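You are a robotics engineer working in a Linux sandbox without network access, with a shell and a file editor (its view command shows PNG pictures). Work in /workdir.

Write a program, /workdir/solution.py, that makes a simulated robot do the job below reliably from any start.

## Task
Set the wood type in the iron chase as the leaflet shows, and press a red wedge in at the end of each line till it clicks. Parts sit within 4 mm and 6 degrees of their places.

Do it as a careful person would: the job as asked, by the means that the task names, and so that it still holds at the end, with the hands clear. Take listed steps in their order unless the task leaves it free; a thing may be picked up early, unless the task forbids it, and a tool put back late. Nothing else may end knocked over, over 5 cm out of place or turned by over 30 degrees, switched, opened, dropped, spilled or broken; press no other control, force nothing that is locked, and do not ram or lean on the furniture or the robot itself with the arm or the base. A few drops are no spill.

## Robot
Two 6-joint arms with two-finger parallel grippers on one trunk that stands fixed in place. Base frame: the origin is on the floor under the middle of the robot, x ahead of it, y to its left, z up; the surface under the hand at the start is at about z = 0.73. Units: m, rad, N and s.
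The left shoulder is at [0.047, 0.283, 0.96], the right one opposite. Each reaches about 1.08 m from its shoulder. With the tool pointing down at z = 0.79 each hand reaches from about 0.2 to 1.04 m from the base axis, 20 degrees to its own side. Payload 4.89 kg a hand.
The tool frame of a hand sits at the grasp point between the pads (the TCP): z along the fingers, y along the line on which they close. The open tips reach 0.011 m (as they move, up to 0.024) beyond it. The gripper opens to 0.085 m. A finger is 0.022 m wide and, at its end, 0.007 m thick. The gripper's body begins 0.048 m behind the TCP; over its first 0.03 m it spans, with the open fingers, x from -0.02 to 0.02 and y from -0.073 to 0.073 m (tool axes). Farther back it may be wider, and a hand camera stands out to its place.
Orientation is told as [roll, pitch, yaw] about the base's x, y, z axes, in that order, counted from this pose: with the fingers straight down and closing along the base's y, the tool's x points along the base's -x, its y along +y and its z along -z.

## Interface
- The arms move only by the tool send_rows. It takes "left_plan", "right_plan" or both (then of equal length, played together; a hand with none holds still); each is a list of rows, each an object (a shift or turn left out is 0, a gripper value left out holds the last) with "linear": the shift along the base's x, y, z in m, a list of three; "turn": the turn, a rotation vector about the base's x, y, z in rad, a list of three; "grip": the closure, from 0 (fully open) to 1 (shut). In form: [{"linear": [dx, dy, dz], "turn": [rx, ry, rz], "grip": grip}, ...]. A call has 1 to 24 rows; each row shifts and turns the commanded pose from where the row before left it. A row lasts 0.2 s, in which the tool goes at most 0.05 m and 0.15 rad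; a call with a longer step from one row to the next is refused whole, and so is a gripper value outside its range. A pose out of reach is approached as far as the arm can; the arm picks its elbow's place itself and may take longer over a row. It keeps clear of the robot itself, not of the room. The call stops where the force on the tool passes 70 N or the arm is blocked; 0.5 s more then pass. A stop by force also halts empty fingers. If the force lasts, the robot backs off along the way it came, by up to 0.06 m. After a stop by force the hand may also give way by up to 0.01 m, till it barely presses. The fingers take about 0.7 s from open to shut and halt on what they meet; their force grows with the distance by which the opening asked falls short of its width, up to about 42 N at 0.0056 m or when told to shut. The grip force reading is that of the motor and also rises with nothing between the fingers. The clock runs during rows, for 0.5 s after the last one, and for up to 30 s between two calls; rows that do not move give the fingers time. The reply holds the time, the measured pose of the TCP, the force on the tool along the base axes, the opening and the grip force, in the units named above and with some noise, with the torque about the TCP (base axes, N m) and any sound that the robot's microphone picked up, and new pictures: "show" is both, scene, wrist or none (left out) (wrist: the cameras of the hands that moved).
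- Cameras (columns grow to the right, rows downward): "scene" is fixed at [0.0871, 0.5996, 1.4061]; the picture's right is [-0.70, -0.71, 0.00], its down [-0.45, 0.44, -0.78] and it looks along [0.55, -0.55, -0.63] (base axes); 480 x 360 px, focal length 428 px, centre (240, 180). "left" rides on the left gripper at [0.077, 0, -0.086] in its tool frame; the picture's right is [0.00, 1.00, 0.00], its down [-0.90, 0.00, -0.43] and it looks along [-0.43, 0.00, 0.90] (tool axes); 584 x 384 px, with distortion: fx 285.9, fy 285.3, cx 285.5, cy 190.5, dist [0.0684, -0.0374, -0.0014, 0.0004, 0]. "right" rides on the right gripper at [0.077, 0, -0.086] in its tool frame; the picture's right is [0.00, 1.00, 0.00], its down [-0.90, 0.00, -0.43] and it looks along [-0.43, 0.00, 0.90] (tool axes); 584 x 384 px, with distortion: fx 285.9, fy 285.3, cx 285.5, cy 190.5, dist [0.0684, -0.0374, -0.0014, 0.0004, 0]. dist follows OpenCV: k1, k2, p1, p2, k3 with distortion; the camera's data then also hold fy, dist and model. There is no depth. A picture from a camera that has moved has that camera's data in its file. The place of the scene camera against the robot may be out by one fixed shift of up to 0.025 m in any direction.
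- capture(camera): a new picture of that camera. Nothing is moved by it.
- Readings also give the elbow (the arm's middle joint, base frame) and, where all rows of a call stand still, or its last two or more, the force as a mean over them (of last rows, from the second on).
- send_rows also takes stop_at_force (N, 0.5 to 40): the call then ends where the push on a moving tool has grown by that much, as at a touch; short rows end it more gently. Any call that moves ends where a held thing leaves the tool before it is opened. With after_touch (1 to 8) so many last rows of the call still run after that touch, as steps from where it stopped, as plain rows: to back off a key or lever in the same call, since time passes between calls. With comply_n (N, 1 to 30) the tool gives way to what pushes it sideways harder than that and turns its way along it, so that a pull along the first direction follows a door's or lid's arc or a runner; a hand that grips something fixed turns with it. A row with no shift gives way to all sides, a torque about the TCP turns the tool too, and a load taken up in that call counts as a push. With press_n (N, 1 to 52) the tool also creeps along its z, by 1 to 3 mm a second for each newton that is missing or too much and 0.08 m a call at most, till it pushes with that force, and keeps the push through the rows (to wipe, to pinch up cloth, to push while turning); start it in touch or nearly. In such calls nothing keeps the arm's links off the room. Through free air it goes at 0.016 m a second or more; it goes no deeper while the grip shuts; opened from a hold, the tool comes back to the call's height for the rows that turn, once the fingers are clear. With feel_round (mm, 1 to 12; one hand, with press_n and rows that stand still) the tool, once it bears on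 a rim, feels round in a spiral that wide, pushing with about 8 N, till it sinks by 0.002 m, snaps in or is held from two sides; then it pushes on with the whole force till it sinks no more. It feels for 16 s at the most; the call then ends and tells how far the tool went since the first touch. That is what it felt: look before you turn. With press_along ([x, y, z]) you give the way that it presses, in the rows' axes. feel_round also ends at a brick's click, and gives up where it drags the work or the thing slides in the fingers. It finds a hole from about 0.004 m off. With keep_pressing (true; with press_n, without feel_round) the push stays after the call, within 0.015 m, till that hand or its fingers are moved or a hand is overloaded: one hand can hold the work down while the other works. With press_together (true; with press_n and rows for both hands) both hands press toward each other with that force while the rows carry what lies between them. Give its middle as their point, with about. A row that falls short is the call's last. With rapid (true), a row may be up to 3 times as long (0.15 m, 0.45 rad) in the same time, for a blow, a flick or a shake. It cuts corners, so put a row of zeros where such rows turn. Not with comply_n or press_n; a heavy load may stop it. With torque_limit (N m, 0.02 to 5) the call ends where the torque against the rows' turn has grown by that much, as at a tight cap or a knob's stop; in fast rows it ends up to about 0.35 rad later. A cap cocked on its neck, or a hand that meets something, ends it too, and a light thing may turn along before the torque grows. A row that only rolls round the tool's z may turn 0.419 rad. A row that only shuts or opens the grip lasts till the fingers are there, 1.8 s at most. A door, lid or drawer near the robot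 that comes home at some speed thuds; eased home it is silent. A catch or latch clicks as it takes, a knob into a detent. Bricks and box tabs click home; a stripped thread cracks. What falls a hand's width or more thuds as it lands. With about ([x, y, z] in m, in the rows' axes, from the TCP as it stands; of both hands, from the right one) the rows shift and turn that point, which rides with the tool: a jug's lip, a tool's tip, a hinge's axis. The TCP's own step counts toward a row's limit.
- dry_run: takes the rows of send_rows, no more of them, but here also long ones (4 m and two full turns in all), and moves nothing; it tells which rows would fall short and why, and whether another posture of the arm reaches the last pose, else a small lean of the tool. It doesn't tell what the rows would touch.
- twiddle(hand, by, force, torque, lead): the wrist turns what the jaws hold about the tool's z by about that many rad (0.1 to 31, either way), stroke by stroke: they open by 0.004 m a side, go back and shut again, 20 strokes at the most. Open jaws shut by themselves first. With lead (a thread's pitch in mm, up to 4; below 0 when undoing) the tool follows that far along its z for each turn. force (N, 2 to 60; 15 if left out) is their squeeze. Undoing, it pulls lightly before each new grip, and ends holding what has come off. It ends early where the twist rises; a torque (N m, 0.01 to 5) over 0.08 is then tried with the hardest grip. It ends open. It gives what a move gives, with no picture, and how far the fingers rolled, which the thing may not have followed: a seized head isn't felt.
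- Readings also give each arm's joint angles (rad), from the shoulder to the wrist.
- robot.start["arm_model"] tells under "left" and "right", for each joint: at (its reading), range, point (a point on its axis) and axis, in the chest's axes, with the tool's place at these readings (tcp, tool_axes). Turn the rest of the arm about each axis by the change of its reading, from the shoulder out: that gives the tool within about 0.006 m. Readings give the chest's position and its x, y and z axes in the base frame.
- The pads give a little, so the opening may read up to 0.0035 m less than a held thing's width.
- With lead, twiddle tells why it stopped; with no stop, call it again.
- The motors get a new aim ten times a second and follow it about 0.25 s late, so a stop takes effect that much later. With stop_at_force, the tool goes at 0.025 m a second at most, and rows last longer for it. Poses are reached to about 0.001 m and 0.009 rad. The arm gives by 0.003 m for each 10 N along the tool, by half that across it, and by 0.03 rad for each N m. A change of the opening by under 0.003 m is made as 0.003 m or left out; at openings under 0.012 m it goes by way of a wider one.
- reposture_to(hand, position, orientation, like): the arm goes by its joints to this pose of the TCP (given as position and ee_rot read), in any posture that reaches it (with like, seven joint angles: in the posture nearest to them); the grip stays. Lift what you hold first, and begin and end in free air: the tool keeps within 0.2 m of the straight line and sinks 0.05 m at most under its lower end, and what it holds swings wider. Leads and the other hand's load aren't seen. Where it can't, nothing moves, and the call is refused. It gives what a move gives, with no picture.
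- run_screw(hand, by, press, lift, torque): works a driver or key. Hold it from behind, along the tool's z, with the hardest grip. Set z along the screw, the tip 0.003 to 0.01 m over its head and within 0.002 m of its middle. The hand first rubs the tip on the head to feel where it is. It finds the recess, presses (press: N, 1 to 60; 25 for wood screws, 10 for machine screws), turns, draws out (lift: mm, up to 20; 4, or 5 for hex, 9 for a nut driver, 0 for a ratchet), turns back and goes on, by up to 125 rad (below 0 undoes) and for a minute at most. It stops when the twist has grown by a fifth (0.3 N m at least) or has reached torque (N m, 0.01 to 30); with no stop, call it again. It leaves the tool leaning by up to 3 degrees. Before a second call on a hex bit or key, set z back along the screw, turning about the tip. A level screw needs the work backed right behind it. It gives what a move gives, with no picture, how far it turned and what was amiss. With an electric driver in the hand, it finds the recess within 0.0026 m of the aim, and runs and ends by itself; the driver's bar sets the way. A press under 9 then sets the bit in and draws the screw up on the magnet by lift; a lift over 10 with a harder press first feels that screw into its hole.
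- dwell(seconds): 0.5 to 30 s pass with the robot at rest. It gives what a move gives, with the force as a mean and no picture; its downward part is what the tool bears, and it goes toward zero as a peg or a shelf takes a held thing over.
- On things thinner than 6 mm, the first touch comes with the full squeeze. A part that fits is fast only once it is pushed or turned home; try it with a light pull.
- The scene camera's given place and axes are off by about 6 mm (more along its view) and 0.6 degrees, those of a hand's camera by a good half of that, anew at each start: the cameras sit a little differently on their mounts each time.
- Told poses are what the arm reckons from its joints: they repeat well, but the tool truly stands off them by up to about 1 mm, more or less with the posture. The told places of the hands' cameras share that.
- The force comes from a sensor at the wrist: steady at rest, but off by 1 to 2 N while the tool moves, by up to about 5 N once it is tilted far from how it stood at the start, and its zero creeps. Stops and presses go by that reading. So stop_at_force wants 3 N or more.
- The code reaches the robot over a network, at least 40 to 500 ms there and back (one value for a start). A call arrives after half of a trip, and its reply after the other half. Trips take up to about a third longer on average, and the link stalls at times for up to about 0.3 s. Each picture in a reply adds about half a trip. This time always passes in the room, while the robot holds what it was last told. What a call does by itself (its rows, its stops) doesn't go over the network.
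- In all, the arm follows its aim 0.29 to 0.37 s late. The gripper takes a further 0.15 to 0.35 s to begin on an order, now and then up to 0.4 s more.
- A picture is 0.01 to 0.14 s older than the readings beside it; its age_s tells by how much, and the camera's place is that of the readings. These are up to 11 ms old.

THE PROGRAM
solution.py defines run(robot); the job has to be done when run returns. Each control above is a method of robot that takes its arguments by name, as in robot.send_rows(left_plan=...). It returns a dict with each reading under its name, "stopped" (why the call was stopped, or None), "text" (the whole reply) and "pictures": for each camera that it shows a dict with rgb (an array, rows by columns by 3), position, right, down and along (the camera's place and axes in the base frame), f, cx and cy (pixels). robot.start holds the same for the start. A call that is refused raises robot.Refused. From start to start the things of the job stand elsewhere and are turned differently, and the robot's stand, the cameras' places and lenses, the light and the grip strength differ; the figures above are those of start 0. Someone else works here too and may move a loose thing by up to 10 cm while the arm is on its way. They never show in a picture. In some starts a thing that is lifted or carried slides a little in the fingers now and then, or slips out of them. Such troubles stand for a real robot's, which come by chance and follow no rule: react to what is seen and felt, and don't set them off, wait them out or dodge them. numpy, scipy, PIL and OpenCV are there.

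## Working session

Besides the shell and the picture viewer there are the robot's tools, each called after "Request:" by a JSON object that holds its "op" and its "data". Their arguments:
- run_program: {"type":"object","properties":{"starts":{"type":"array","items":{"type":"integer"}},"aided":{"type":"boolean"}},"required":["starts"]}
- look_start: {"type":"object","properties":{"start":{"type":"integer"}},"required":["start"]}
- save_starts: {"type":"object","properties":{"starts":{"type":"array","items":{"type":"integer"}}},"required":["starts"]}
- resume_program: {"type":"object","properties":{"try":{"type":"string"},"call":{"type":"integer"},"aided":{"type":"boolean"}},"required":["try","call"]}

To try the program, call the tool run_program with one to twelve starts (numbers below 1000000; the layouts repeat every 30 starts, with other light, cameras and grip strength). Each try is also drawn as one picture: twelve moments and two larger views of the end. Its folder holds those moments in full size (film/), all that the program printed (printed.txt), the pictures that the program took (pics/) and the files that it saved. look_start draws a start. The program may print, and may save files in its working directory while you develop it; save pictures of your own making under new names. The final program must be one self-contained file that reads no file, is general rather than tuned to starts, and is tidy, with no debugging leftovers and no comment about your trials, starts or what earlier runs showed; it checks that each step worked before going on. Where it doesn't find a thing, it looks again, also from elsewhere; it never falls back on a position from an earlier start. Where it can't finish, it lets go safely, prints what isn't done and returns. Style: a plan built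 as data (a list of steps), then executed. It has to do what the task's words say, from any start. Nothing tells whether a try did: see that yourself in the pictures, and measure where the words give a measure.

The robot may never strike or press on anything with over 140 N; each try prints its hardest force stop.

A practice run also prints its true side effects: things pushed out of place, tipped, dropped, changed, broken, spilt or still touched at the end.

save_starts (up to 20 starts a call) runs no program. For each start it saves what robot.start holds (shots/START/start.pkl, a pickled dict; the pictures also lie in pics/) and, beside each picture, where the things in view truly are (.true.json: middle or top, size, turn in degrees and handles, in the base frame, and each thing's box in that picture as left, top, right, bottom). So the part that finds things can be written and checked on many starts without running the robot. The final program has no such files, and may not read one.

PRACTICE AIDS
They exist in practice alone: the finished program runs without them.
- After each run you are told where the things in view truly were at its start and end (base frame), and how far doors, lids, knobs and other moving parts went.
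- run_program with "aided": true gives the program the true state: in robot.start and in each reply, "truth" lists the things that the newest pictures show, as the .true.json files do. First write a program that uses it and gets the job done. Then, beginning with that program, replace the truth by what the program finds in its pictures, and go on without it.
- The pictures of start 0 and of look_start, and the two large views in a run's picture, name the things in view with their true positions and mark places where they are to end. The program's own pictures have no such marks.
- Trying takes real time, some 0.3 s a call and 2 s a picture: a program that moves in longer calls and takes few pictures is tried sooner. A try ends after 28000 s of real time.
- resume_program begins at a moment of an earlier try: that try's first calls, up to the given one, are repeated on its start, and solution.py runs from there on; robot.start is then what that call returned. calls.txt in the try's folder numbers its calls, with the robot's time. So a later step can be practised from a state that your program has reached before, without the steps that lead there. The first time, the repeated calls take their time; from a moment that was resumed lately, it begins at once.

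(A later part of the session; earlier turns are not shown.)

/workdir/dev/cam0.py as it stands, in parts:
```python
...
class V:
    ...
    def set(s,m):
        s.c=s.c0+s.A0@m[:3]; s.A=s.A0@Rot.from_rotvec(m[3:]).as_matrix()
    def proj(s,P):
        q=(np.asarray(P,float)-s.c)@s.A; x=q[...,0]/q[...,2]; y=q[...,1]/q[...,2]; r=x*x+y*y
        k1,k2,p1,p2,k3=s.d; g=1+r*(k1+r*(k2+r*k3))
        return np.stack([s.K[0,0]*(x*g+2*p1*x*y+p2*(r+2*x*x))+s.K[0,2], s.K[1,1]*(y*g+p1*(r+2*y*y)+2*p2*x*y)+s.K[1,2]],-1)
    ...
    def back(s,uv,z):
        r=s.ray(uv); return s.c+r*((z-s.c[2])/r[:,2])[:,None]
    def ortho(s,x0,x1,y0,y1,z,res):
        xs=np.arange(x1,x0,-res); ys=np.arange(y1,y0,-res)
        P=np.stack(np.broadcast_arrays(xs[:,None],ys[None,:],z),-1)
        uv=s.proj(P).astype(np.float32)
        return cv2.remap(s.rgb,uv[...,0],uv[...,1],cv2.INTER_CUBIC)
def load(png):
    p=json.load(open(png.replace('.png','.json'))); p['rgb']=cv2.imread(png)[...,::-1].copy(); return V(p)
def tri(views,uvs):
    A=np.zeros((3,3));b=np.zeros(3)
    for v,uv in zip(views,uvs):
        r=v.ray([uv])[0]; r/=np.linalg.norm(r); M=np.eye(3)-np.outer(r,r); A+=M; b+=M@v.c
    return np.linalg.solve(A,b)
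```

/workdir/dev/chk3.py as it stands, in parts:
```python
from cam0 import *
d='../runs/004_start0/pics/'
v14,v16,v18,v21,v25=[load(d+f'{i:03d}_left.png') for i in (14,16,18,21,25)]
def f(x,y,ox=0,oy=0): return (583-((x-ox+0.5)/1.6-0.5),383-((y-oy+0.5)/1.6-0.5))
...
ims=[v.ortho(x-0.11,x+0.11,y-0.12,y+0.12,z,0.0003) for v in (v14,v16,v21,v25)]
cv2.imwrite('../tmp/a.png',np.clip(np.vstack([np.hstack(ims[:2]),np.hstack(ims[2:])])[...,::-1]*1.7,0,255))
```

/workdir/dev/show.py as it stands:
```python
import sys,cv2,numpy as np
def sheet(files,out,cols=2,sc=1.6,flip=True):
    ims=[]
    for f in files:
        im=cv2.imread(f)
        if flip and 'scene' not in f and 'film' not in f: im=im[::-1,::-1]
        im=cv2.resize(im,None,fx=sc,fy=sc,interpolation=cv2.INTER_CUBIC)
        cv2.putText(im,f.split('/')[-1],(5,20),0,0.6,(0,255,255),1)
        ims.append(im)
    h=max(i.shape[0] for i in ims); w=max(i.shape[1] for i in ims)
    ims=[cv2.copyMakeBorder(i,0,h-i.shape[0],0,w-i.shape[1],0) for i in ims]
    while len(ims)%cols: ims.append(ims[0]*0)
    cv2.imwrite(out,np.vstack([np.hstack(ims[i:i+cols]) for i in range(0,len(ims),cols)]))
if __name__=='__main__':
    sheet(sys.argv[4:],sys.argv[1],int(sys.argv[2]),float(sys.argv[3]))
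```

Request:
{"op": "resume_program", "data": {"try": "runs/005_start0", "call": 57, "aided": true}}

```text
start 0: the program ran to its end; ended at 283 s after 110 calls; force stops 0; side effects: none; picture: runs/007_start0/film.png
truly, at the start (base frame, m): letter c block middle [0.708, -0.084, 0.754], turned 21.0 degrees; letter a block middle [0.65, 0.348, 0.754], turned -110.0 degrees; letter r block middle [0.817, 0.428, 0.754], turned 178.0 degrees; letter d block middle [0.772, 0.266, 0.754], turned 132.0 degrees; letter s block middle [0.59, -0.213, 0.75], turned -112.0 degrees; letter c block middle [0.766, -0.081, 0.754], turned -151.0 degrees; letter o block middle [0.862, 0.1, 0.754], turned -176.0 degrees; letter i block middle [0.571, 0.362, 0.742], turned 71.0 degrees; letter n block middle [0.777, -0.237, 0.75], turned -140.0 degrees; letter s block middle [0.713, 0.314, 0.754], turned -90.0 degrees; letter b block middle [0.732, 0.39, 0.754], turned 77.0 degrees; letter o block middle [0.847, 0.303, 0.754], turned 104.0 degrees; letter o block middle [0.747, -0.01, 0.754], turned -76.0 degrees; letter k block middle [0.822, -0.034, 0.754], turned 169.0 degrees; letter s block middle [0.822, -0.173, 0.754], turned 100.0 degrees; red wedge middle [0.649, 0.495, 0.74], turned -179.0 degrees
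truly, at the end (base frame, m): letter c block middle [0.708, -0.084, 0.754], turned 21.0 degrees; letter a block middle [0.65, 0.348, 0.754], turned -110.0 degrees; letter r block middle [0.817, 0.427, 0.754], turned 178.0 degrees; letter d block middle [0.772, 0.265, 0.754], turned 132.0 degrees; letter s block middle [0.589, -0.213, 0.75], turned -112.0 degrees; letter c block middle [0.766, -0.082, 0.754], turned -151.0 degrees; letter i block middle [0.571, 0.362, 0.742], turned 71.0 degrees; letter n block middle [0.777, -0.237, 0.75], turned -140.0 degrees; letter s block middle [0.713, 0.313, 0.754], turned -90.0 degrees; letter b block middle [0.69, 0.045, 0.76], turned -88.0 degrees; letter o block middle [0.847, 0.302, 0.754], turned 104.0 degrees; letter o block middle [0.747, -0.011, 0.754], turned -76.0 degrees; letter k block middle [0.822, -0.035, 0.754], turned 169.0 degrees; letter s block middle [0.822, -0.174, 0.754], turned 100.0 degrees; red wedge middle [0.649, 0.495, 0.74], turned -179.0 degrees; red wedge middle [0.651, -0.164, 0.752], turned 22.0 degrees
5. -10.  26.] p [0.6382 0.3608 0.7999] F [0.0, -0.2, -0.2] T [0.08, 0.0, 0.0] gap 0.0852 0.0 []
t=242.0 left  err [-0.1 -2.2  0.2] [-21.  -5.  25.] p [0.7575 0.0578 0.8065] F [0.0, 0.0, -0.4] T [0.0, 0.0, 0.0] gap 0.0852 0.1 []
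t=245.3 left  err [-0.2 -2.  -0.3] [-24.  -7.  25.] p [0.7164 0.493  0.785 ] F [0.4, -0.6, -0.3] T [0.11, 0.07, 0.01] gap 0.0852 0.1 []
t=248.9 left  err [ 0.7 -1.6  0.2] [-6. 28. 10.] p [0.6497 0.4966 0.7958] F [0.6, -1.1, -0.2] T [0.17, 0.07, -0.06] gap 0.0852 0.0 []
t=250.6 left  err [ 0.5 -1.2  0.3] [-4. 35.  0.] p [0.6495 0.4867 0.7928] F [0.7, -0.7, -0.2] T [0.09, 0.06, -0.11] gap 0.0852 0.1 []
t=254.2 left  err [ 0.1 -1.4 -0.2] [-28.  -9.  25.] p [0.5001 0.4486 0.9498] F [0.1, -0.1, -0.6] T [0.04, 0.01, -0.01] gap 0.0852 0.0 []
t=257.9 right  err [-0.4  0.1 -0.6] [-3.  0. -2.] p [0.7676 0.1251 0.8261] F [-0.2, -0.2, -0.4] T [0.02, -0.03, 0.02] gap 0.0852 0.0 []
t=261.5 right  err [ 0.4 -0.2 -0.8] [ 0.  2. -2.] p [0.7454 0.0928 0.8132] F [-0.1, 0.1, 0.0] T [-0.01, 0.01, 0.0] gap 0.0852 0.1 []
t=264.9 right  err [-11.2  -5.5  -1.2] [   5.   -0. -195.] p [0.8108 0.1145 0.8128] F [-0.5, -0.3, 0.1] T [0.04, -0.06, 0.03] gap 0.0852 0.1 ['right hand out of reach, approached as far as the arm can: row 11 (row 11: joint 3 at its end (1 is at the shoulder); short by 0.005 m and 0.07 rad)']
t=268.5 right  err [-11.   -5.1  -1. ] [  -2.    2. -199.] p [0.734  0.1519 0.813 ] F [0.0, 0.1, -0.2] T [-0.03, 0.02, 0.01] gap 0.0852 0.0 []
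t=272.1 right  err [-10.7  -4.7  -0.5] [  -3.   -1. -194.] p [ 0.8039 -0.0147  0.7998] F [0.0, 0.4, 0.1] T [-0.09, 0.01, 0.02] gap 0.0852 0.2 []
t=273.7 right  err [-11.3  -4.6  -0.3] [  -0.   -3. -194.] p [ 0.7643 -0.0886  0.8   ] F [-0.3, 0.3, 0.4] T [-0.05, -0.04, 0.02] gap 0.0852 0.0 []
t=275.3 right  err [-11.1  -4.7  -0.2] [  -4.    0. -194.] p [ 0.8225 -0.0857  0.8001] F [-0.1, 0.6, -0.2] T [-0.1, -0.01, 0.01] gap 0.0852 0.0 []
t=276.9 right  err [-11.4  -4.8  -0.7] [  -5.    0. -194.] p [ 0.8562 -0.0388  0.8096] F [0.4, 0.1, -0.2] T [-0.05, 0.06, 0.0] gap 0.0852 0.1 []
t=279.3 right  err [-11.1  -4.8  -0.6] [  -2.   -1. -194.] p [ 0.8335 -0.2418  0.8047] F [-0.3, 0.4, -0.5] T [-0.05, -0.02, 0.01] gap 0.0852 0.1 []
t=281.3 right  err [-11.2  -4.6  -0.7] [  -4.   -5. -194.] p [ 0.6764 -0.1546  0.7996] F [-0.1, -0.1, -0.1] T [0.01, -0.01, 0.01] gap 0.0852 0.0 []
t=283.1 right  err [-11.7  -4.4  -0.6] [  -5.   -1. -194.] p [ 0.6559 -0.0344  0.7997] F [0.3, 0.3, 0.1] T [-0.03, 0.01, 0.03] gap 0.0852 0.2 []
```

```bash
cd /workdir; sed 's/"stopped in row[^"]*"/STOP/' runs/007_start0/printed.txt | cut -c1-330 | head -68; ls runs/007_start0/pics | grep png | tr '\n' ' '
```

```text
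== dx 0.7
t=93.3 left  err [ 0.   0.1 -0.7] [0. 0. 0.] p [0.6903 0.0666 0.7939] F [-0.2, 0.0, -0.2] T [0.0, -0.05, 0.0] gap 0.038 40.6 []
t=94.6 left  err [ 0.1 -0.4  0.1] [0. 0. 0.] p [0.6909 0.0896 0.7948] F [0.1, -0.6, -0.3] T [0.11, -0.01, -0.01] gap 0.038 40.4 []
t=95.9 left  err [ 0.1 -0.4 -0.1] [0. 0. 0.] p [0.6908 0.0896 0.7946] F [0.2, -0.4, -0.4] T [0.08, -0.01, 0.0] gap 0.038 39.8 []
t=97.7 left insert err [0.1 0.  0. ] [0. 0. 0.] p [0.6908 0.09   0.7903] F [-0.1, -0.2, -0.3] T [0.04, -0.01, 0.0] gap 0.038 40.1 [STOP]
t=99.4 left load err [-0.   0.1 -0.1] [-0.  2.  0.] p [0.6907 0.0901 0.7882] F [-1.0, 0.0, -0.6] T [0.02, 0.04, 0.02] gap 0.038 40.4 []
t=102.7 left slide err [1.8 0.2 0.4] [-1. -5.  2.] p [0.6895 0.0902 0.7887] F [3.8, -0.5, -0.9] T [0.08, -0.12, 0.04] gap 0.038 40.8 []
t=105.0 left insert2 err [ 1.7 -0.1  0. ] [-1. -5.  2.] p [0.6894 0.0899 0.7815] F [4.0, 0.1, -0.1] T [-0.02, -0.04, 0.05] gap 0.038 40.3 [STOP]
== dx -0.7
t=106.1 left  err [0.4 0.  0. ] [0. 0. 0.] p [0.6881 0.09   0.7945] F [-0.1, -0.1, -0.8] T [0.01, -0.02, -0.01] gap 0.038 40.2 []
t=107.4 left  err [ 0.2  0.  -0.1] [0. 0. 0.] p [0.6896 0.09   0.7946] F [-0.3, -0.1, -0.6] T [0.01, -0.07, 0.0] gap 0.038 40.0 []
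t=108.7 left  err [ 0.4  0.  -0.1] [0. 0. 0.] p [0.6896 0.09   0.7946] F [-0.3, -0.1, -0.7] T [0.01, -0.06, -0.02] gap 0.038 40.4 []
t=111.4 left insert err [0.5 0.  0. ] [0. 0. 0.] p [0.6897 0.09   0.7816] F [0.1, -0.4, 0.8] T [0.02, -0.04, -0.02] gap 0.038 40.7 [STOP]
== dx 1.1
t=112.5 left  err [ 0.4  0.2 -0.3] [0. 0. 0.] p [0.6896 0.0902 0.7943] F [-0.2, -0.3, -0.7] T [0.01, -0.04, -0.04] gap 0.038 40.7 []
t=113.8 left  err [-0.2  0.  -0.4] [0. 0. 0.] p [0.691  0.09   0.7943] F [-0.2, -0.2, -0.9] T [0.02, -0.04, -0.03] gap 0.038 40.3 []
t=115.1 left  err [-0.4  0.  -0.3] [0. 0. 0.] p [0.691  0.09   0.7944] F [-0.2, -0.2, -0.6] T [0.02, -0.04, -0.04] gap 0.038 41.0 []
t=116.9 left insert err [-1.  0.  0.] [0. 0. 0.] p [0.6904 0.09   0.79  ] F [-1.0, -0.2, 0.1] T [0.03, 0.04, -0.03] gap 0.038 40.3 [STOP]
t=118.6 left load err [-1.   0.2  2. ] [-2. -0. -2.] p [0.6904 0.0902 0.79  ] F [-3.5, -0.8, 4.0] T [-0.01, 0.03, -0.05] gap 0.038 40.4 []
t=121.9 left slide err [1.2 0.1 0.1] [-1. -6. -0.] p [0.6896 0.0901 0.7881] F [4.2, -0.4, -0.9] T [0.04, -0.16, -0.02] gap 0.038 40.3 []
t=124.1 left insert2 err [1.2 0.3 0. ] [0. 0. 0.] p [0.6896 0.0903 0.7815] F [1.1, -0.1, 0.5] T [0.04, -0.04, 0.01] gap 0.038 40.1 [STOP]
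== dx -1.1
t=125.2 left  err [-0.5  0.2 -0.4] [0. 0. 0.] p [0.6879 0.0902 0.7941] F [-0.3, -0.3, -0.8] T [0.04, -0.04, -0.01] gap 0.038 40.6 []
t=126.5 left  err [-0.4 -0.2 -0.3] [0. 0. 0.] p [0.6886 0.0898 0.7944] F [0.1, -0.6, -1.0] T [0.07, 0.02, 0.0] gap 0.038 40.5 []
t=127.8 left  err [-0.1  0.2 -0.3] [0. 0. 0.] p [0.6893 0.0902 0.7944] F [-0.3, -0.3, -0.5] T [0.04, -0.04, -0.01] gap 0.038 40.7 []
t=130.5 left insert err [0.1 0.1 0. ] [0. 0. 0.] p [0.6895 0.0901 0.7816] F [0.3, 0.0, 0.7] T [-0.04, 0.0, 0.0] gap 0.038 39.8 [STOP]
== dx 1.6
t=131.6 left  err [ 0.1  0.  -0.4] [0. 0. 0.] p [0.6895 0.09   0.7942] F [-0.6, -0.1, -1.0] T [0.02, -0.09, 0.0] gap 0.038 40.7 []
t=132.9 left  err [-0.6  0.1 -0.7] [0. 0. 0.] p [0.6911 0.0901 0.794 ] F [-0.1, -0.1, -0.9] T [0.03, -0.04, -0.01] gap 0.038 40.1 []
t=134.2 left  err [ 0.3  0.1 -0.6] [0. 0. 0.] p [0.6926 0.0901 0.7941] F [-0.2, -0.1, -0.5] T [0.01, -0.05, -0.02] gap 0.038 39.9 []
t=135.9 left insert err [0.3 0.  0. ] [ 0. -2. -0.] p [0.6926 0.09   0.7912] F [-0.2, -0.3, 1.2] T [0.02, -0.09, 0.0] gap 0.038 40.4 [STOP]
t=137.6 left load err [0.2 0.  2. ] [-2. -2. -0.] p [0.6925 0.09   0.7912] F [-1.2, 0.3, 4.3] T [0.0, -0.08, -0.01] gap 0.038 40.0 []
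t=140.9 left slide err [ 0.1  0.1 -0.2] [ 2. -4. -0.] p [0.6894 0.0901 0.789 ] F [2.5, 0.9, -0.3] T [0.03, -0.08, -0.01] gap 0.038 40.3 []
t=143.2 left insert2 err [0.2 0.2 0. ] [0. 0. 0.] p [0.6895 0.0902 0.7813] F [0.9, -0.2, 0.6] T [0.02, -0.02, -0.01] gap 0.038 40.5 [STOP]
== dx -1.6
t=144.3 left  err [-0.7  0.1  0.2] [0. 0. 0.] p [0.6886 0.0901 0.7945] F [0.1, -0.4, -0.7] T [0.08, 0.0, 0.0] gap 0.038 40.2 []
t=145.6 left  err [-0.5  0.6 -0.2] [0. 0. 0.] p [0.688  0.0906 0.7945] F [0.2, -0.5, -0.8] T [0.08, 0.01, 0.0] gap 0.038 39.8 []
t=146.9 left  err [-0.2  0.  -0.2] [0. 0. 0.] p [0.6888 0.09   0.7945] F [-0.1, -0.2, -0.9] T [0.04, -0.03, 0.01] gap 0.038 40.6 []
t=149.7 left insert err [0.4 0.1 0. ] [0. 0. 0.] p [0.6894 0.0901 0.7814] F [1.0, -0.2, 0.6] T [0.01, 0.01, -0.01] gap 0.038 40.1 [STOP]
== dx 2.2
t=150.8 left  err [-1.1  0.6  0. ] [0. 0. 0.] p [0.6879 0.0906 0.7944] F [0.0, -0.1, -0.7] T [0.05, -0.04, -0.02] gap 0.038 40.3 []
t=152.1 left  err [-0.5  0.5 -0.3] [0. 0. 0.] p [0.6918 0.0905 0.7944] F [-0.4, -0.2, -0.4] T [0.04, -0.08, -0.01] gap 0.038 40.2 []
t=153.3 left  err [-1.   0.5 -0.3] [0. 0. 0.] p [0.6918 0.0905 0.7944] F [-0.4, -0.5, -0.2] T [0.07, -0.08, -0.01] gap 0.038 39.8 []
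t=155.1 left insert err [-0.5  0.1  0. ] [ 0. -2. -0.] p [0.6923 0.0901 0.7915] F [0.0, -0.5, 0.7] T [0.04, -0.04, 0.0] gap 0.038 40.0 [STOP]
t=156.8 left load err [-0.5  0.1  1.9] [-2. -2. -0.] p [0.6923 0.0901 0.7914] F [-1.1, 0.3, 4.3] T [0.01, -0.06, 0.0] gap 0.038 40.7 []
t=160.1 left slide err [-0.1  0.5 -0.5] [ 0. -2. -0.] p [0.6897 0.0905 0.789 ] F [1.8, -0.7, 0.2] T [0.03, 0.02, -0.01] gap 0.038 40.2 []
t=162.3 left insert2 err [-0.4  0.   0. ] [0. 0. 0.] p [0.6894 0.09   0.7813] F [0.5, -0.4, 0.9] T [0.06, 0.02, 0.01] gap 0.038 40.6 [STOP]
== dx -2.2
t=163.3 left  err [-0.5  0.3  0.1] [0. 0. 0.] p [0.6893 0.0903 0.7944] F [-0.1, -0.4, -1.1] T [0.09, -0.02, -0.02] gap 0.038 40.2 []
t=164.6 left  err [-1.   0.2 -0.5] [0. 0. 0.] p [0.6869 0.0902 0.7942] F [0.2, -0.5, -0.5] T [0.1, 0.01, -0.01] gap 0.038 40.2 []
t=165.9 left  err [-0.8  0.1 -0.2] [0. 0. 0.] p [0.6881 0.0901 0.7945] F [0.2, -0.3, -0.3] T [0.06, 0.02, 0.0] gap 0.038 40.4 []
t=167.8 left insert err [-0.7  0.1  0. ] [0. 0. 0.] p [0.6882 0.0901 0.7913] F [0.4, -0.6, 0.7] T [0.05, 0.02, -0.01] gap 0.038 40.5 [STOP]
t=169.4 left load err [-0.7  0.1  1.9] [-2.  1.  0.] p [0.6882 0.0901 0.7912] F [-0.6, 0.3, 4.2] T [0.01, 0.09, -0.03] gap 0.038 40.8 []
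t=172.7 left slide err [-1.6  0.2  0.1] [-1.  5. -2.] p [0.6903 0.0902 0.7894] F [-4.1, 0.0, 0.7] T [0.09, 0.09, -0.04] gap 0.038 40.4 []
t=175.0 left insert2 err [-1.8  0.   0. ] [-1. -0. -0.] p [0.6901 0.09   0.7815] F [-0.7, -0.4, 0.5] T [0.06, 0.03, 0.01] gap 0.038 39.9 [STOP]
== feel dx 1.5
t=176.1 left  err [-0.   0.2 -0.6] [-1. -0. -0.] p [0.6919 0.0902 0.7939] F [0.1, -0.4, -0.7] T [0.04, -0.01, -0.02] gap 0.038 40.7 []
t=177.4 left  err [-0.5  0.2 -0.3] [-1. -0. -0.] p [0.6911 0.0902 0.7914] F [-0.1, -0.4, -0.6] T [0.06, 0.01, 0.01] gap 0.038 40.4 []
t=195.9 left feel err [ -2.   -0.1 -10.6] [-9.  2. 12.] p [0.6896 0.0899 0.7811] F [3.5, 1.2, 7.3] T [0.22, 0.09, -0.07] gap 0.038 40.5 ['the left tool went since the first touch: [-0.0007, 0.0001, 0.0]']
time_s: 195.9 None
== feel dx -2.5
t=197.3 left  err [ 0.  -0.2 -5. ] [-16.  -2.  10.] p [0.6896 0.0897 0.7891] F [5.9, -0.3, -2.7] T [0.06, -0.22, -0.09] gap 0.038 40.0 []
t=198.8 left  err [ 1.7 -0.2 -2.3] [-18.  -9.   9.] p [0.6893 0.0898 0.7894] F [11.4, -1.6, 0.5] T [0.07, -0.3, -0.13] gap 0.038 40.3 []
t=201.7 left feel err [ 2.8 -1.2 -9.8] [-6. 28. 23.] p [0.6904 0.0888 0.7819] F [0.6, -0.5, 1.1] T [0.05, -0.02, 0.0] gap 0.038 40.2 ['the left tool went since the first touch: [0.0013, -0.0011, -0.006]', 'stopped in row 3 (left hand): it sank and bears again, or is held from two sides; the commanded pose is now the measured one
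time_s: 201.7 stopped in row 3 (left hand): it sank and bears again, or is held from two sides; the commanded pose is now the measured one
t=203.1 left  err [ 0.   0.  -0.1] [-6. 28. 23.] p [0.6904 0.0888 0.7948] F [-0.2, -0.3, -0.8] T [0.03, -0.04, -0.02] gap 0.038 40.7 []
t=204.2 left  err [0.4 0.2 0.1] [-6. 28. 23.] p [0.6905 0.0902 0.7948] F [0.3, -0.1, -0.7] T [0.02, 0.02, -0.01] gap 0.038 40.5 []
t=206.8 left insert err [0.4 0.  0. ] [-6. 26. 23.] p [0.6905 0.09   0.7817] F [-0.1, -0.4, 0.8] T [0.05, -0.06, -0.01] gap 0.038 40.1 [STOP]
135_left.png 139_left.png 147_left.png 155_left.png 158_left.png 160_left.png 162_left.png 164_left.png 166_left.png 168_left.png 171_left.png 173_left.png 175_left.png 178_right.png 181_right.png 183_right.png 185_right.png 187_right.png 189_right.png 192_right.png 194_right.png 196_right.png 198_right.png 200_right.png 
```

```bash
cd /workdir; sed 's/"stopped in row[^"]*"/STOP/' runs/007_start0/printed.txt | cut -c1-330 | sed -n 69,75p;  f=($(ls runs/007_start0/pics/*.png)); python3 dev/show.py tmp/a.png 3 1.1 ${f[@]:2:12}; python3 dev/show.py tmp/b.png 3 1.1 ${f[@]:14:12}
```

```text
t=207.9 left  err [0.2 0.1 0. ] [-6. 28. 23.] p [0.6903 0.0901 0.7827] F [0.2, -0.3, 0.0] T [0.05, -0.05, -0.01] gap 0.038 40.3 []
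t=212.2 left slide err [ 0.5  0.  -0.4] [-4. 28. 21.] p [0.6906 0.0606 0.7823] F [1.3, 1.2, -0.1] T [0.06, 0.06, -0.06] gap 0.038 39.9 [STOP]
t=217.3 left slide hard err [1.1 4.8 0.8] [10. 22. 35.] p [0.6912 0.0454 0.7835] F [1.3, 15.6, 2.1] T [0.41, -0.05, 0.29] gap 0.038 40.2 []
t=218.7 left  err [1.1 1.9 0.6] [ 3. 23. 31.] p [0.6912 0.0455 0.7833] F [3.0, 8.6, 0.9] T [0.26, -0.05, 0.21] gap 0.038 40.2 []
t=221.1 left  err [1.  1.9 0.6] [ 3. 23. 31.] p [0.6911 0.0455 0.7833] F [0.4, -0.3, -0.2] T [0.07, 0.07, 0.0] gap 0.0436 0.1 []
t=222.3 left  err [ 0.3 -0.8 -0.4] [-4. 28. 23.] p [0.6904 0.0428 0.8323] F [0.0, -0.5, -0.6] T [0.09, -0.01, -0.01] gap 0.0436 0.1 []
t=224.7 left  err [ 0.3 -0.9 -0.4] [-4. 28. 23.] p [0.6904 0.0427 0.8323] F [0.1, -0.3, -0.6] T [0.06, 0.0, -0.01] gap 0.0852 0.1 []
```

View /workdir/tmp/a.png

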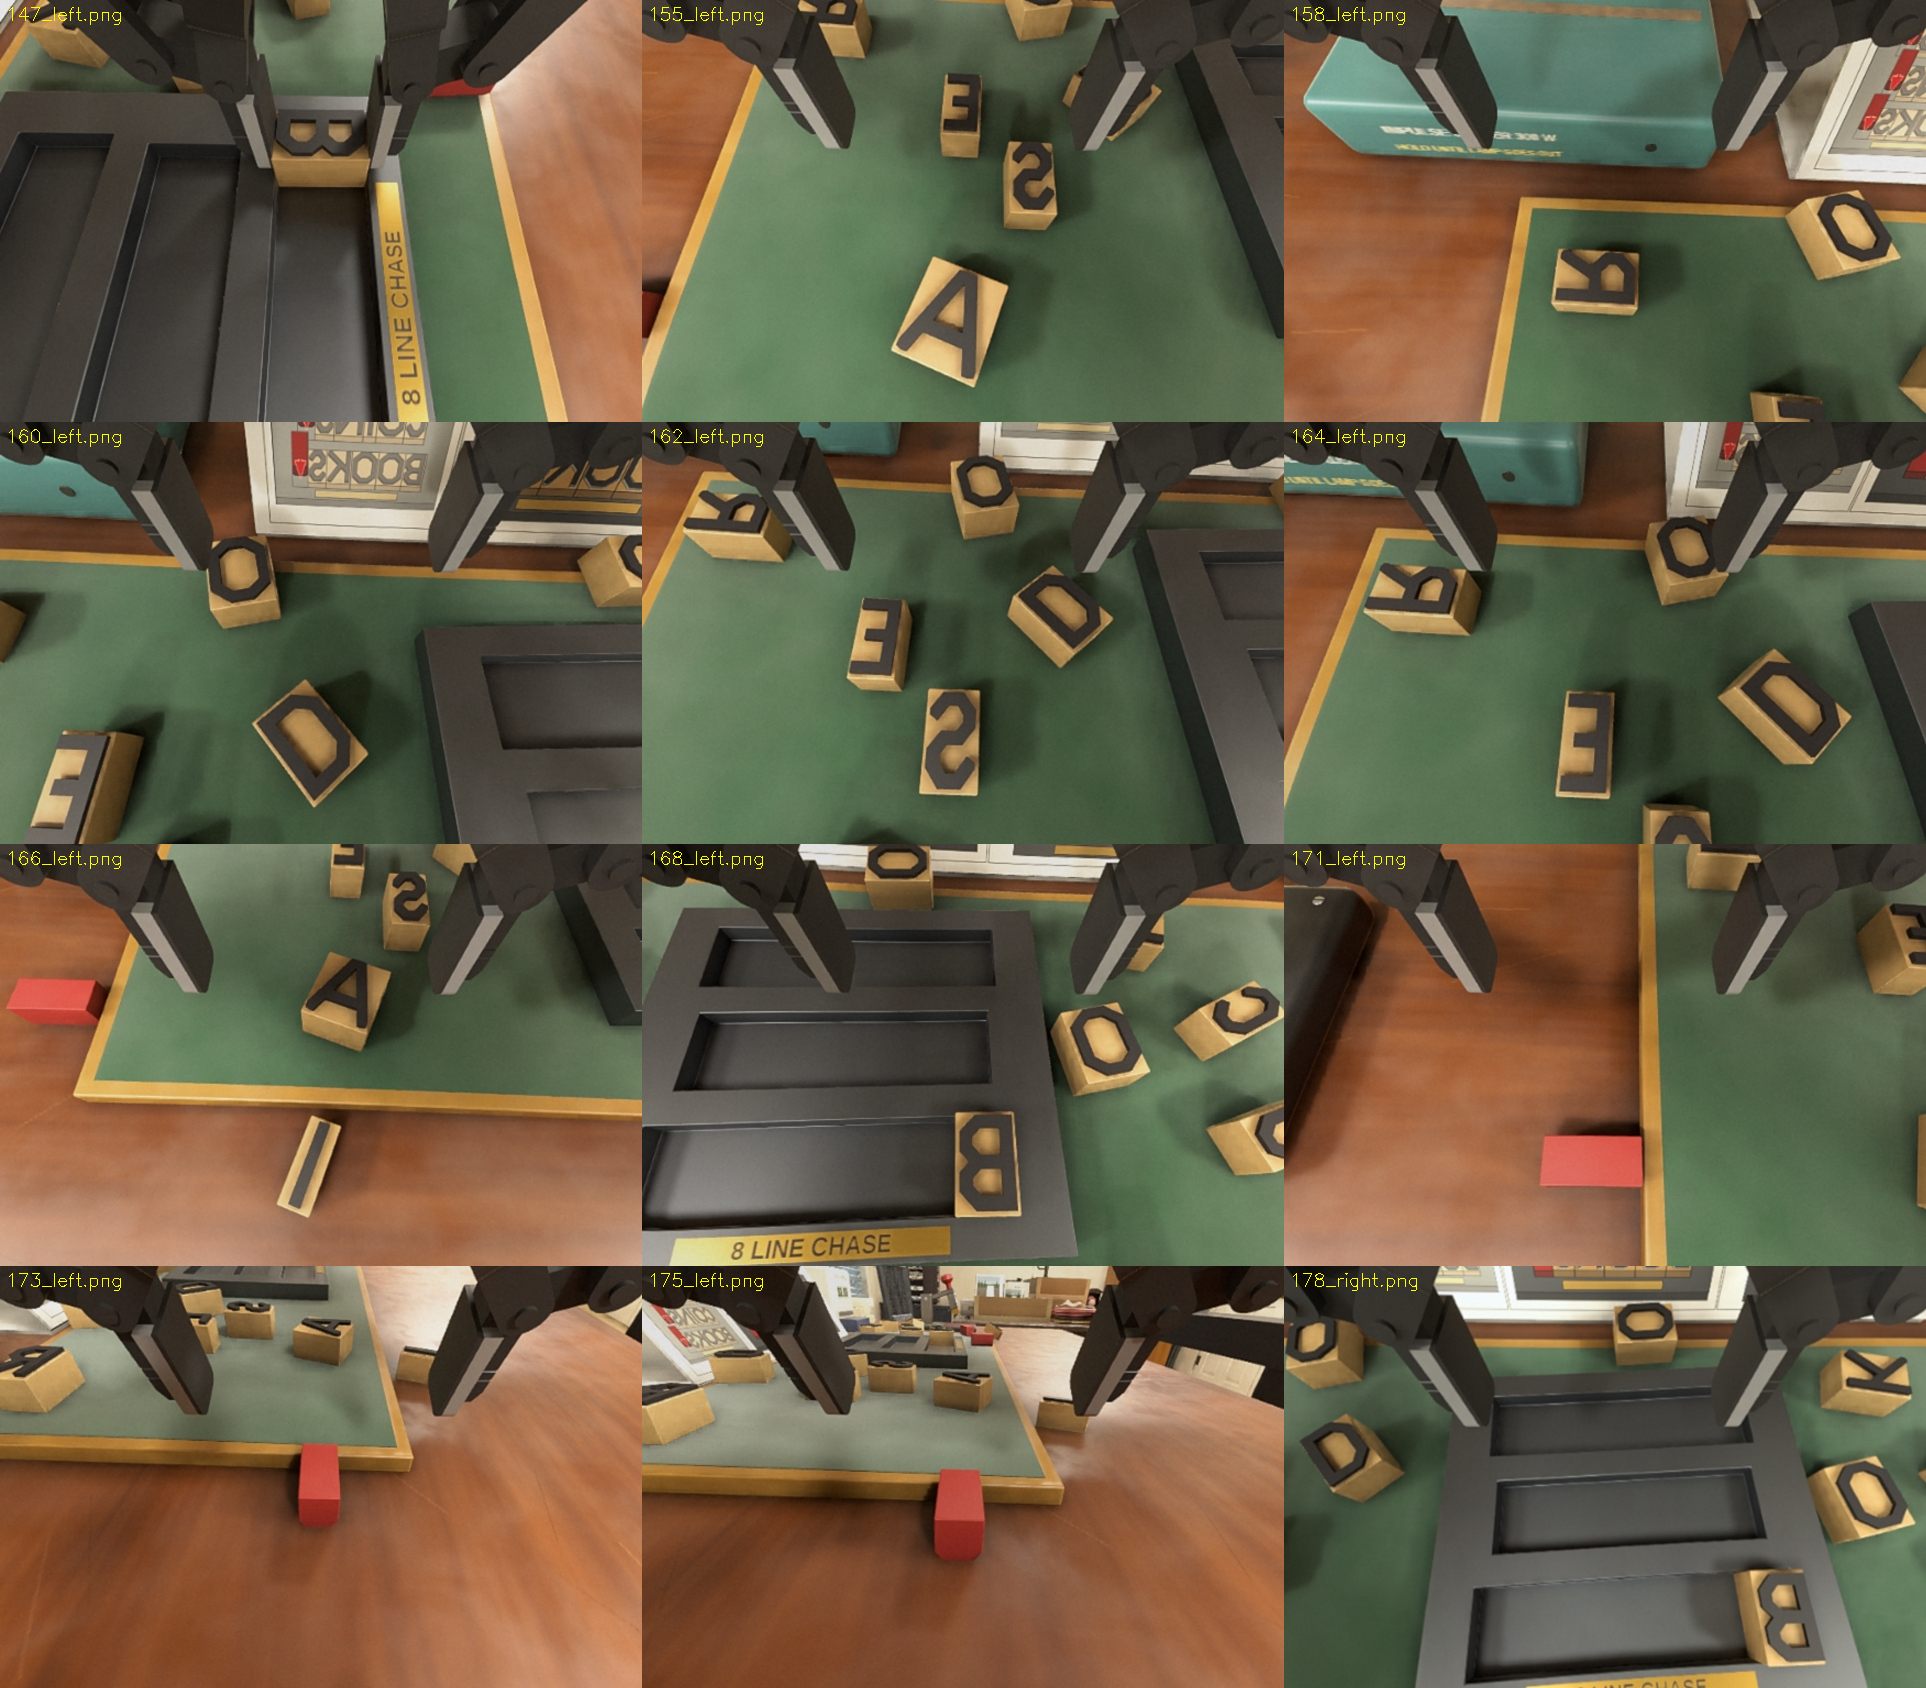

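```bash
cd /workdir/dev; cat > chk4.py <<'EOF'
from cam0 import *
m=np.array([-0.0015,-0.0052,-0.0005,-0.0022,-0.0045,-0.0044])
v=load('../runs/004_start0/pics/000_left.png'); v.set(m)
im=v.ortho(0.45,1.05,-0.35,0.75,0.742,0.000625).copy()
for x in np.arange(0.45,1.05,0.05):
    r=int(round((1.05-x)/0.000625)); cv2.line(im,(0,r),(30,r),(255,255,0)); cv2.putText(im,'%.2f'%x,(32,r+4),0,0.4,(255,255,0))
for y in np.arange(-0.35,0.75,0.05):
    r=int(round((0.75-y)/0.000625)); cv2.line(im,(r,0),(r,20),(255,255,0)); cv2.putText(im,'%.2f'%y,(r-12,32),0,0.4,(255,255,0))
cv2.imwrite('../tmp/a.png',im[...,::-1])
d='../runs/004_start0/pics/'
def f(x,y,ox=0,oy=0): return (583-((x-ox+0.5)/1.6-0.5),383-((y-oy+0.5)/1.6-0.5))
V2,V4,V7,V9,V14,V27,V30=vs=[load(d+f'{i:03d}_left.png') for i in (2,4,7,9,14,27,30)]
for v in vs: v.set(m)
print('leaf top right',tri([V2,V7],[f(786,154),f(757,752,0,614)]))
print('leaf top left',tri([V4,V7],[f(1243,135,934),f(25,745,0,614)]))
print('leaf bottom right',tri([V2,V9],[f(844,572),f(1757,1070,934,614)]))
print('leaf bottom left',V2.back([f(207,570)],0.732),V14.back([f(80,96)],0.732))
print('board NL',V30.back([f(1304,598,934),f(1336,566,934)],0.742),'FL',V27.back([f(222,153)],0.742))
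EOF
python3 chk4.py
```

```text
leaf top right [ 1.0458 -0.1162  0.9939]
leaf top left [1.0425 0.3033 0.9938]
leaf bottom right [ 0.892  -0.1131  0.7361]
leaf bottom left [[0.8953 0.304  0.732 ]] [[0.8923 0.3077 0.732 ]]
board NL [[0.6008 0.4736 0.742 ]
 [0.6076 0.4662 0.742 ]] FL [[0.8642 0.4729 0.742 ]]
```

View /workdir/tmp/a.png

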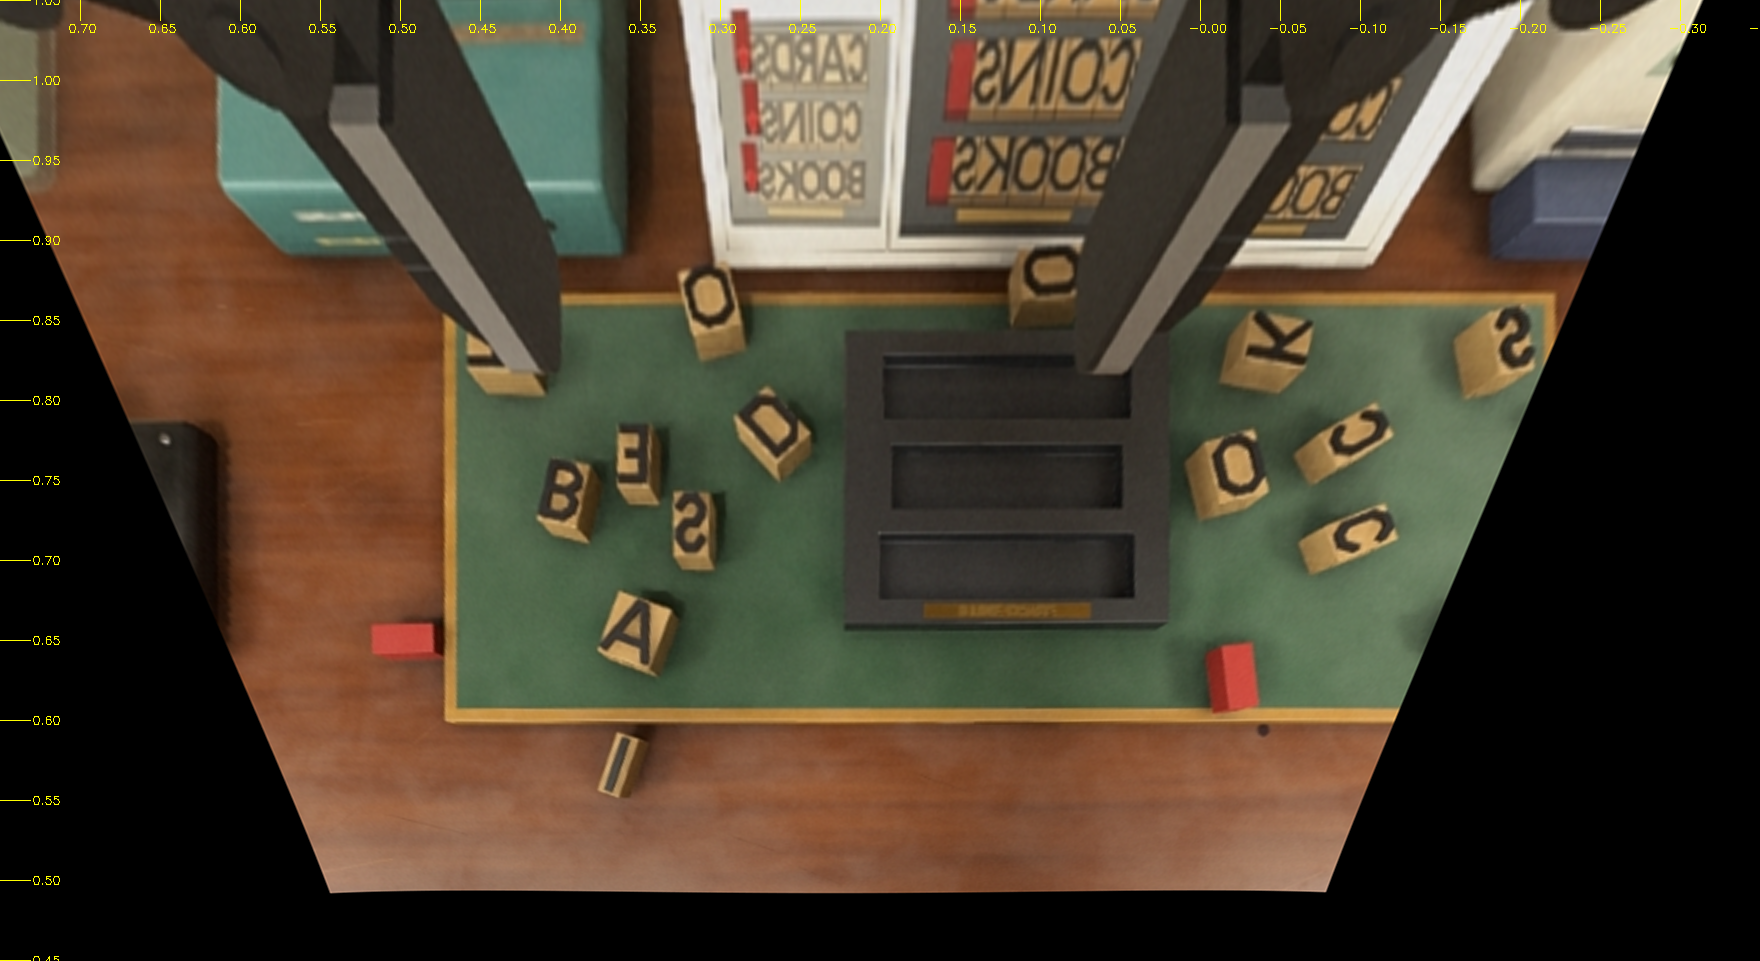

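```bash
cd /workdir/dev; cat > chk5.py <<'EOF'
from cam0 import *
m=np.array([-0.0015,-0.0052,-0.0005,-0.0022,-0.0045,-0.0044])
C0=np.array([0.0767,0,-0.0863]); A0=np.array([[0,1,0],[-0.9027,0,-0.4302],[-0.4302,0,0.9027]]).T
def toolview(f):
    v=load(f); v.c0=C0; v.A0=A0; v.set(m); return v
out=[]
for f in ['../runs/004_start0/pics/027_left.png','../runs/004_start0/pics/032_left.png','../runs/005_start0/pics/063_left.png','../runs/006_start0/pics/164_left.png']:
    v=toolview(f)
    res=0.0001
    ys=np.arange(0.065,-0.065,-res); zs=np.arange(-0.04,0.03,res)
    P=np.stack(np.broadcast_arrays(0.011,ys[None,:],zs[:,None]),-1)
    uv=v.proj(P).astype(np.float32)
    im=cv2.remap(v.rgb,uv[...,0],uv[...,1],cv2.INTER_CUBIC)
    im=(255*(im/255.)**0.6).astype(np.uint8)
    for y in np.arange(-60,61,10): cv2.line(im,(int((65-y)*10),0),(int((65-y)*10),15),(255,255,0)); cv2.putText(im,str(y),(int((65-y)*10)-10,30),0,0.5,(255,255,0))
    for z in np.arange(-30,30,10): cv2.line(im,(0,int((z+40)*10)),(15,int((z+40)*10)),(255,255,0)); cv2.putText(im,str(z),(20,int((z+40)*10)+5),0,0.5,(255,255,0))
    out.append(im)
cv2.imwrite('../tmp/a.png',cv2.resize(np.vstack([np.hstack(out[:2]),np.hstack(out[2:])])[...,::-1],None,fx=0.75,fy=0.75,interpolation=cv2.INTER_AREA))
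EOF
python3 chk5.py
```

```text
(no output)
```

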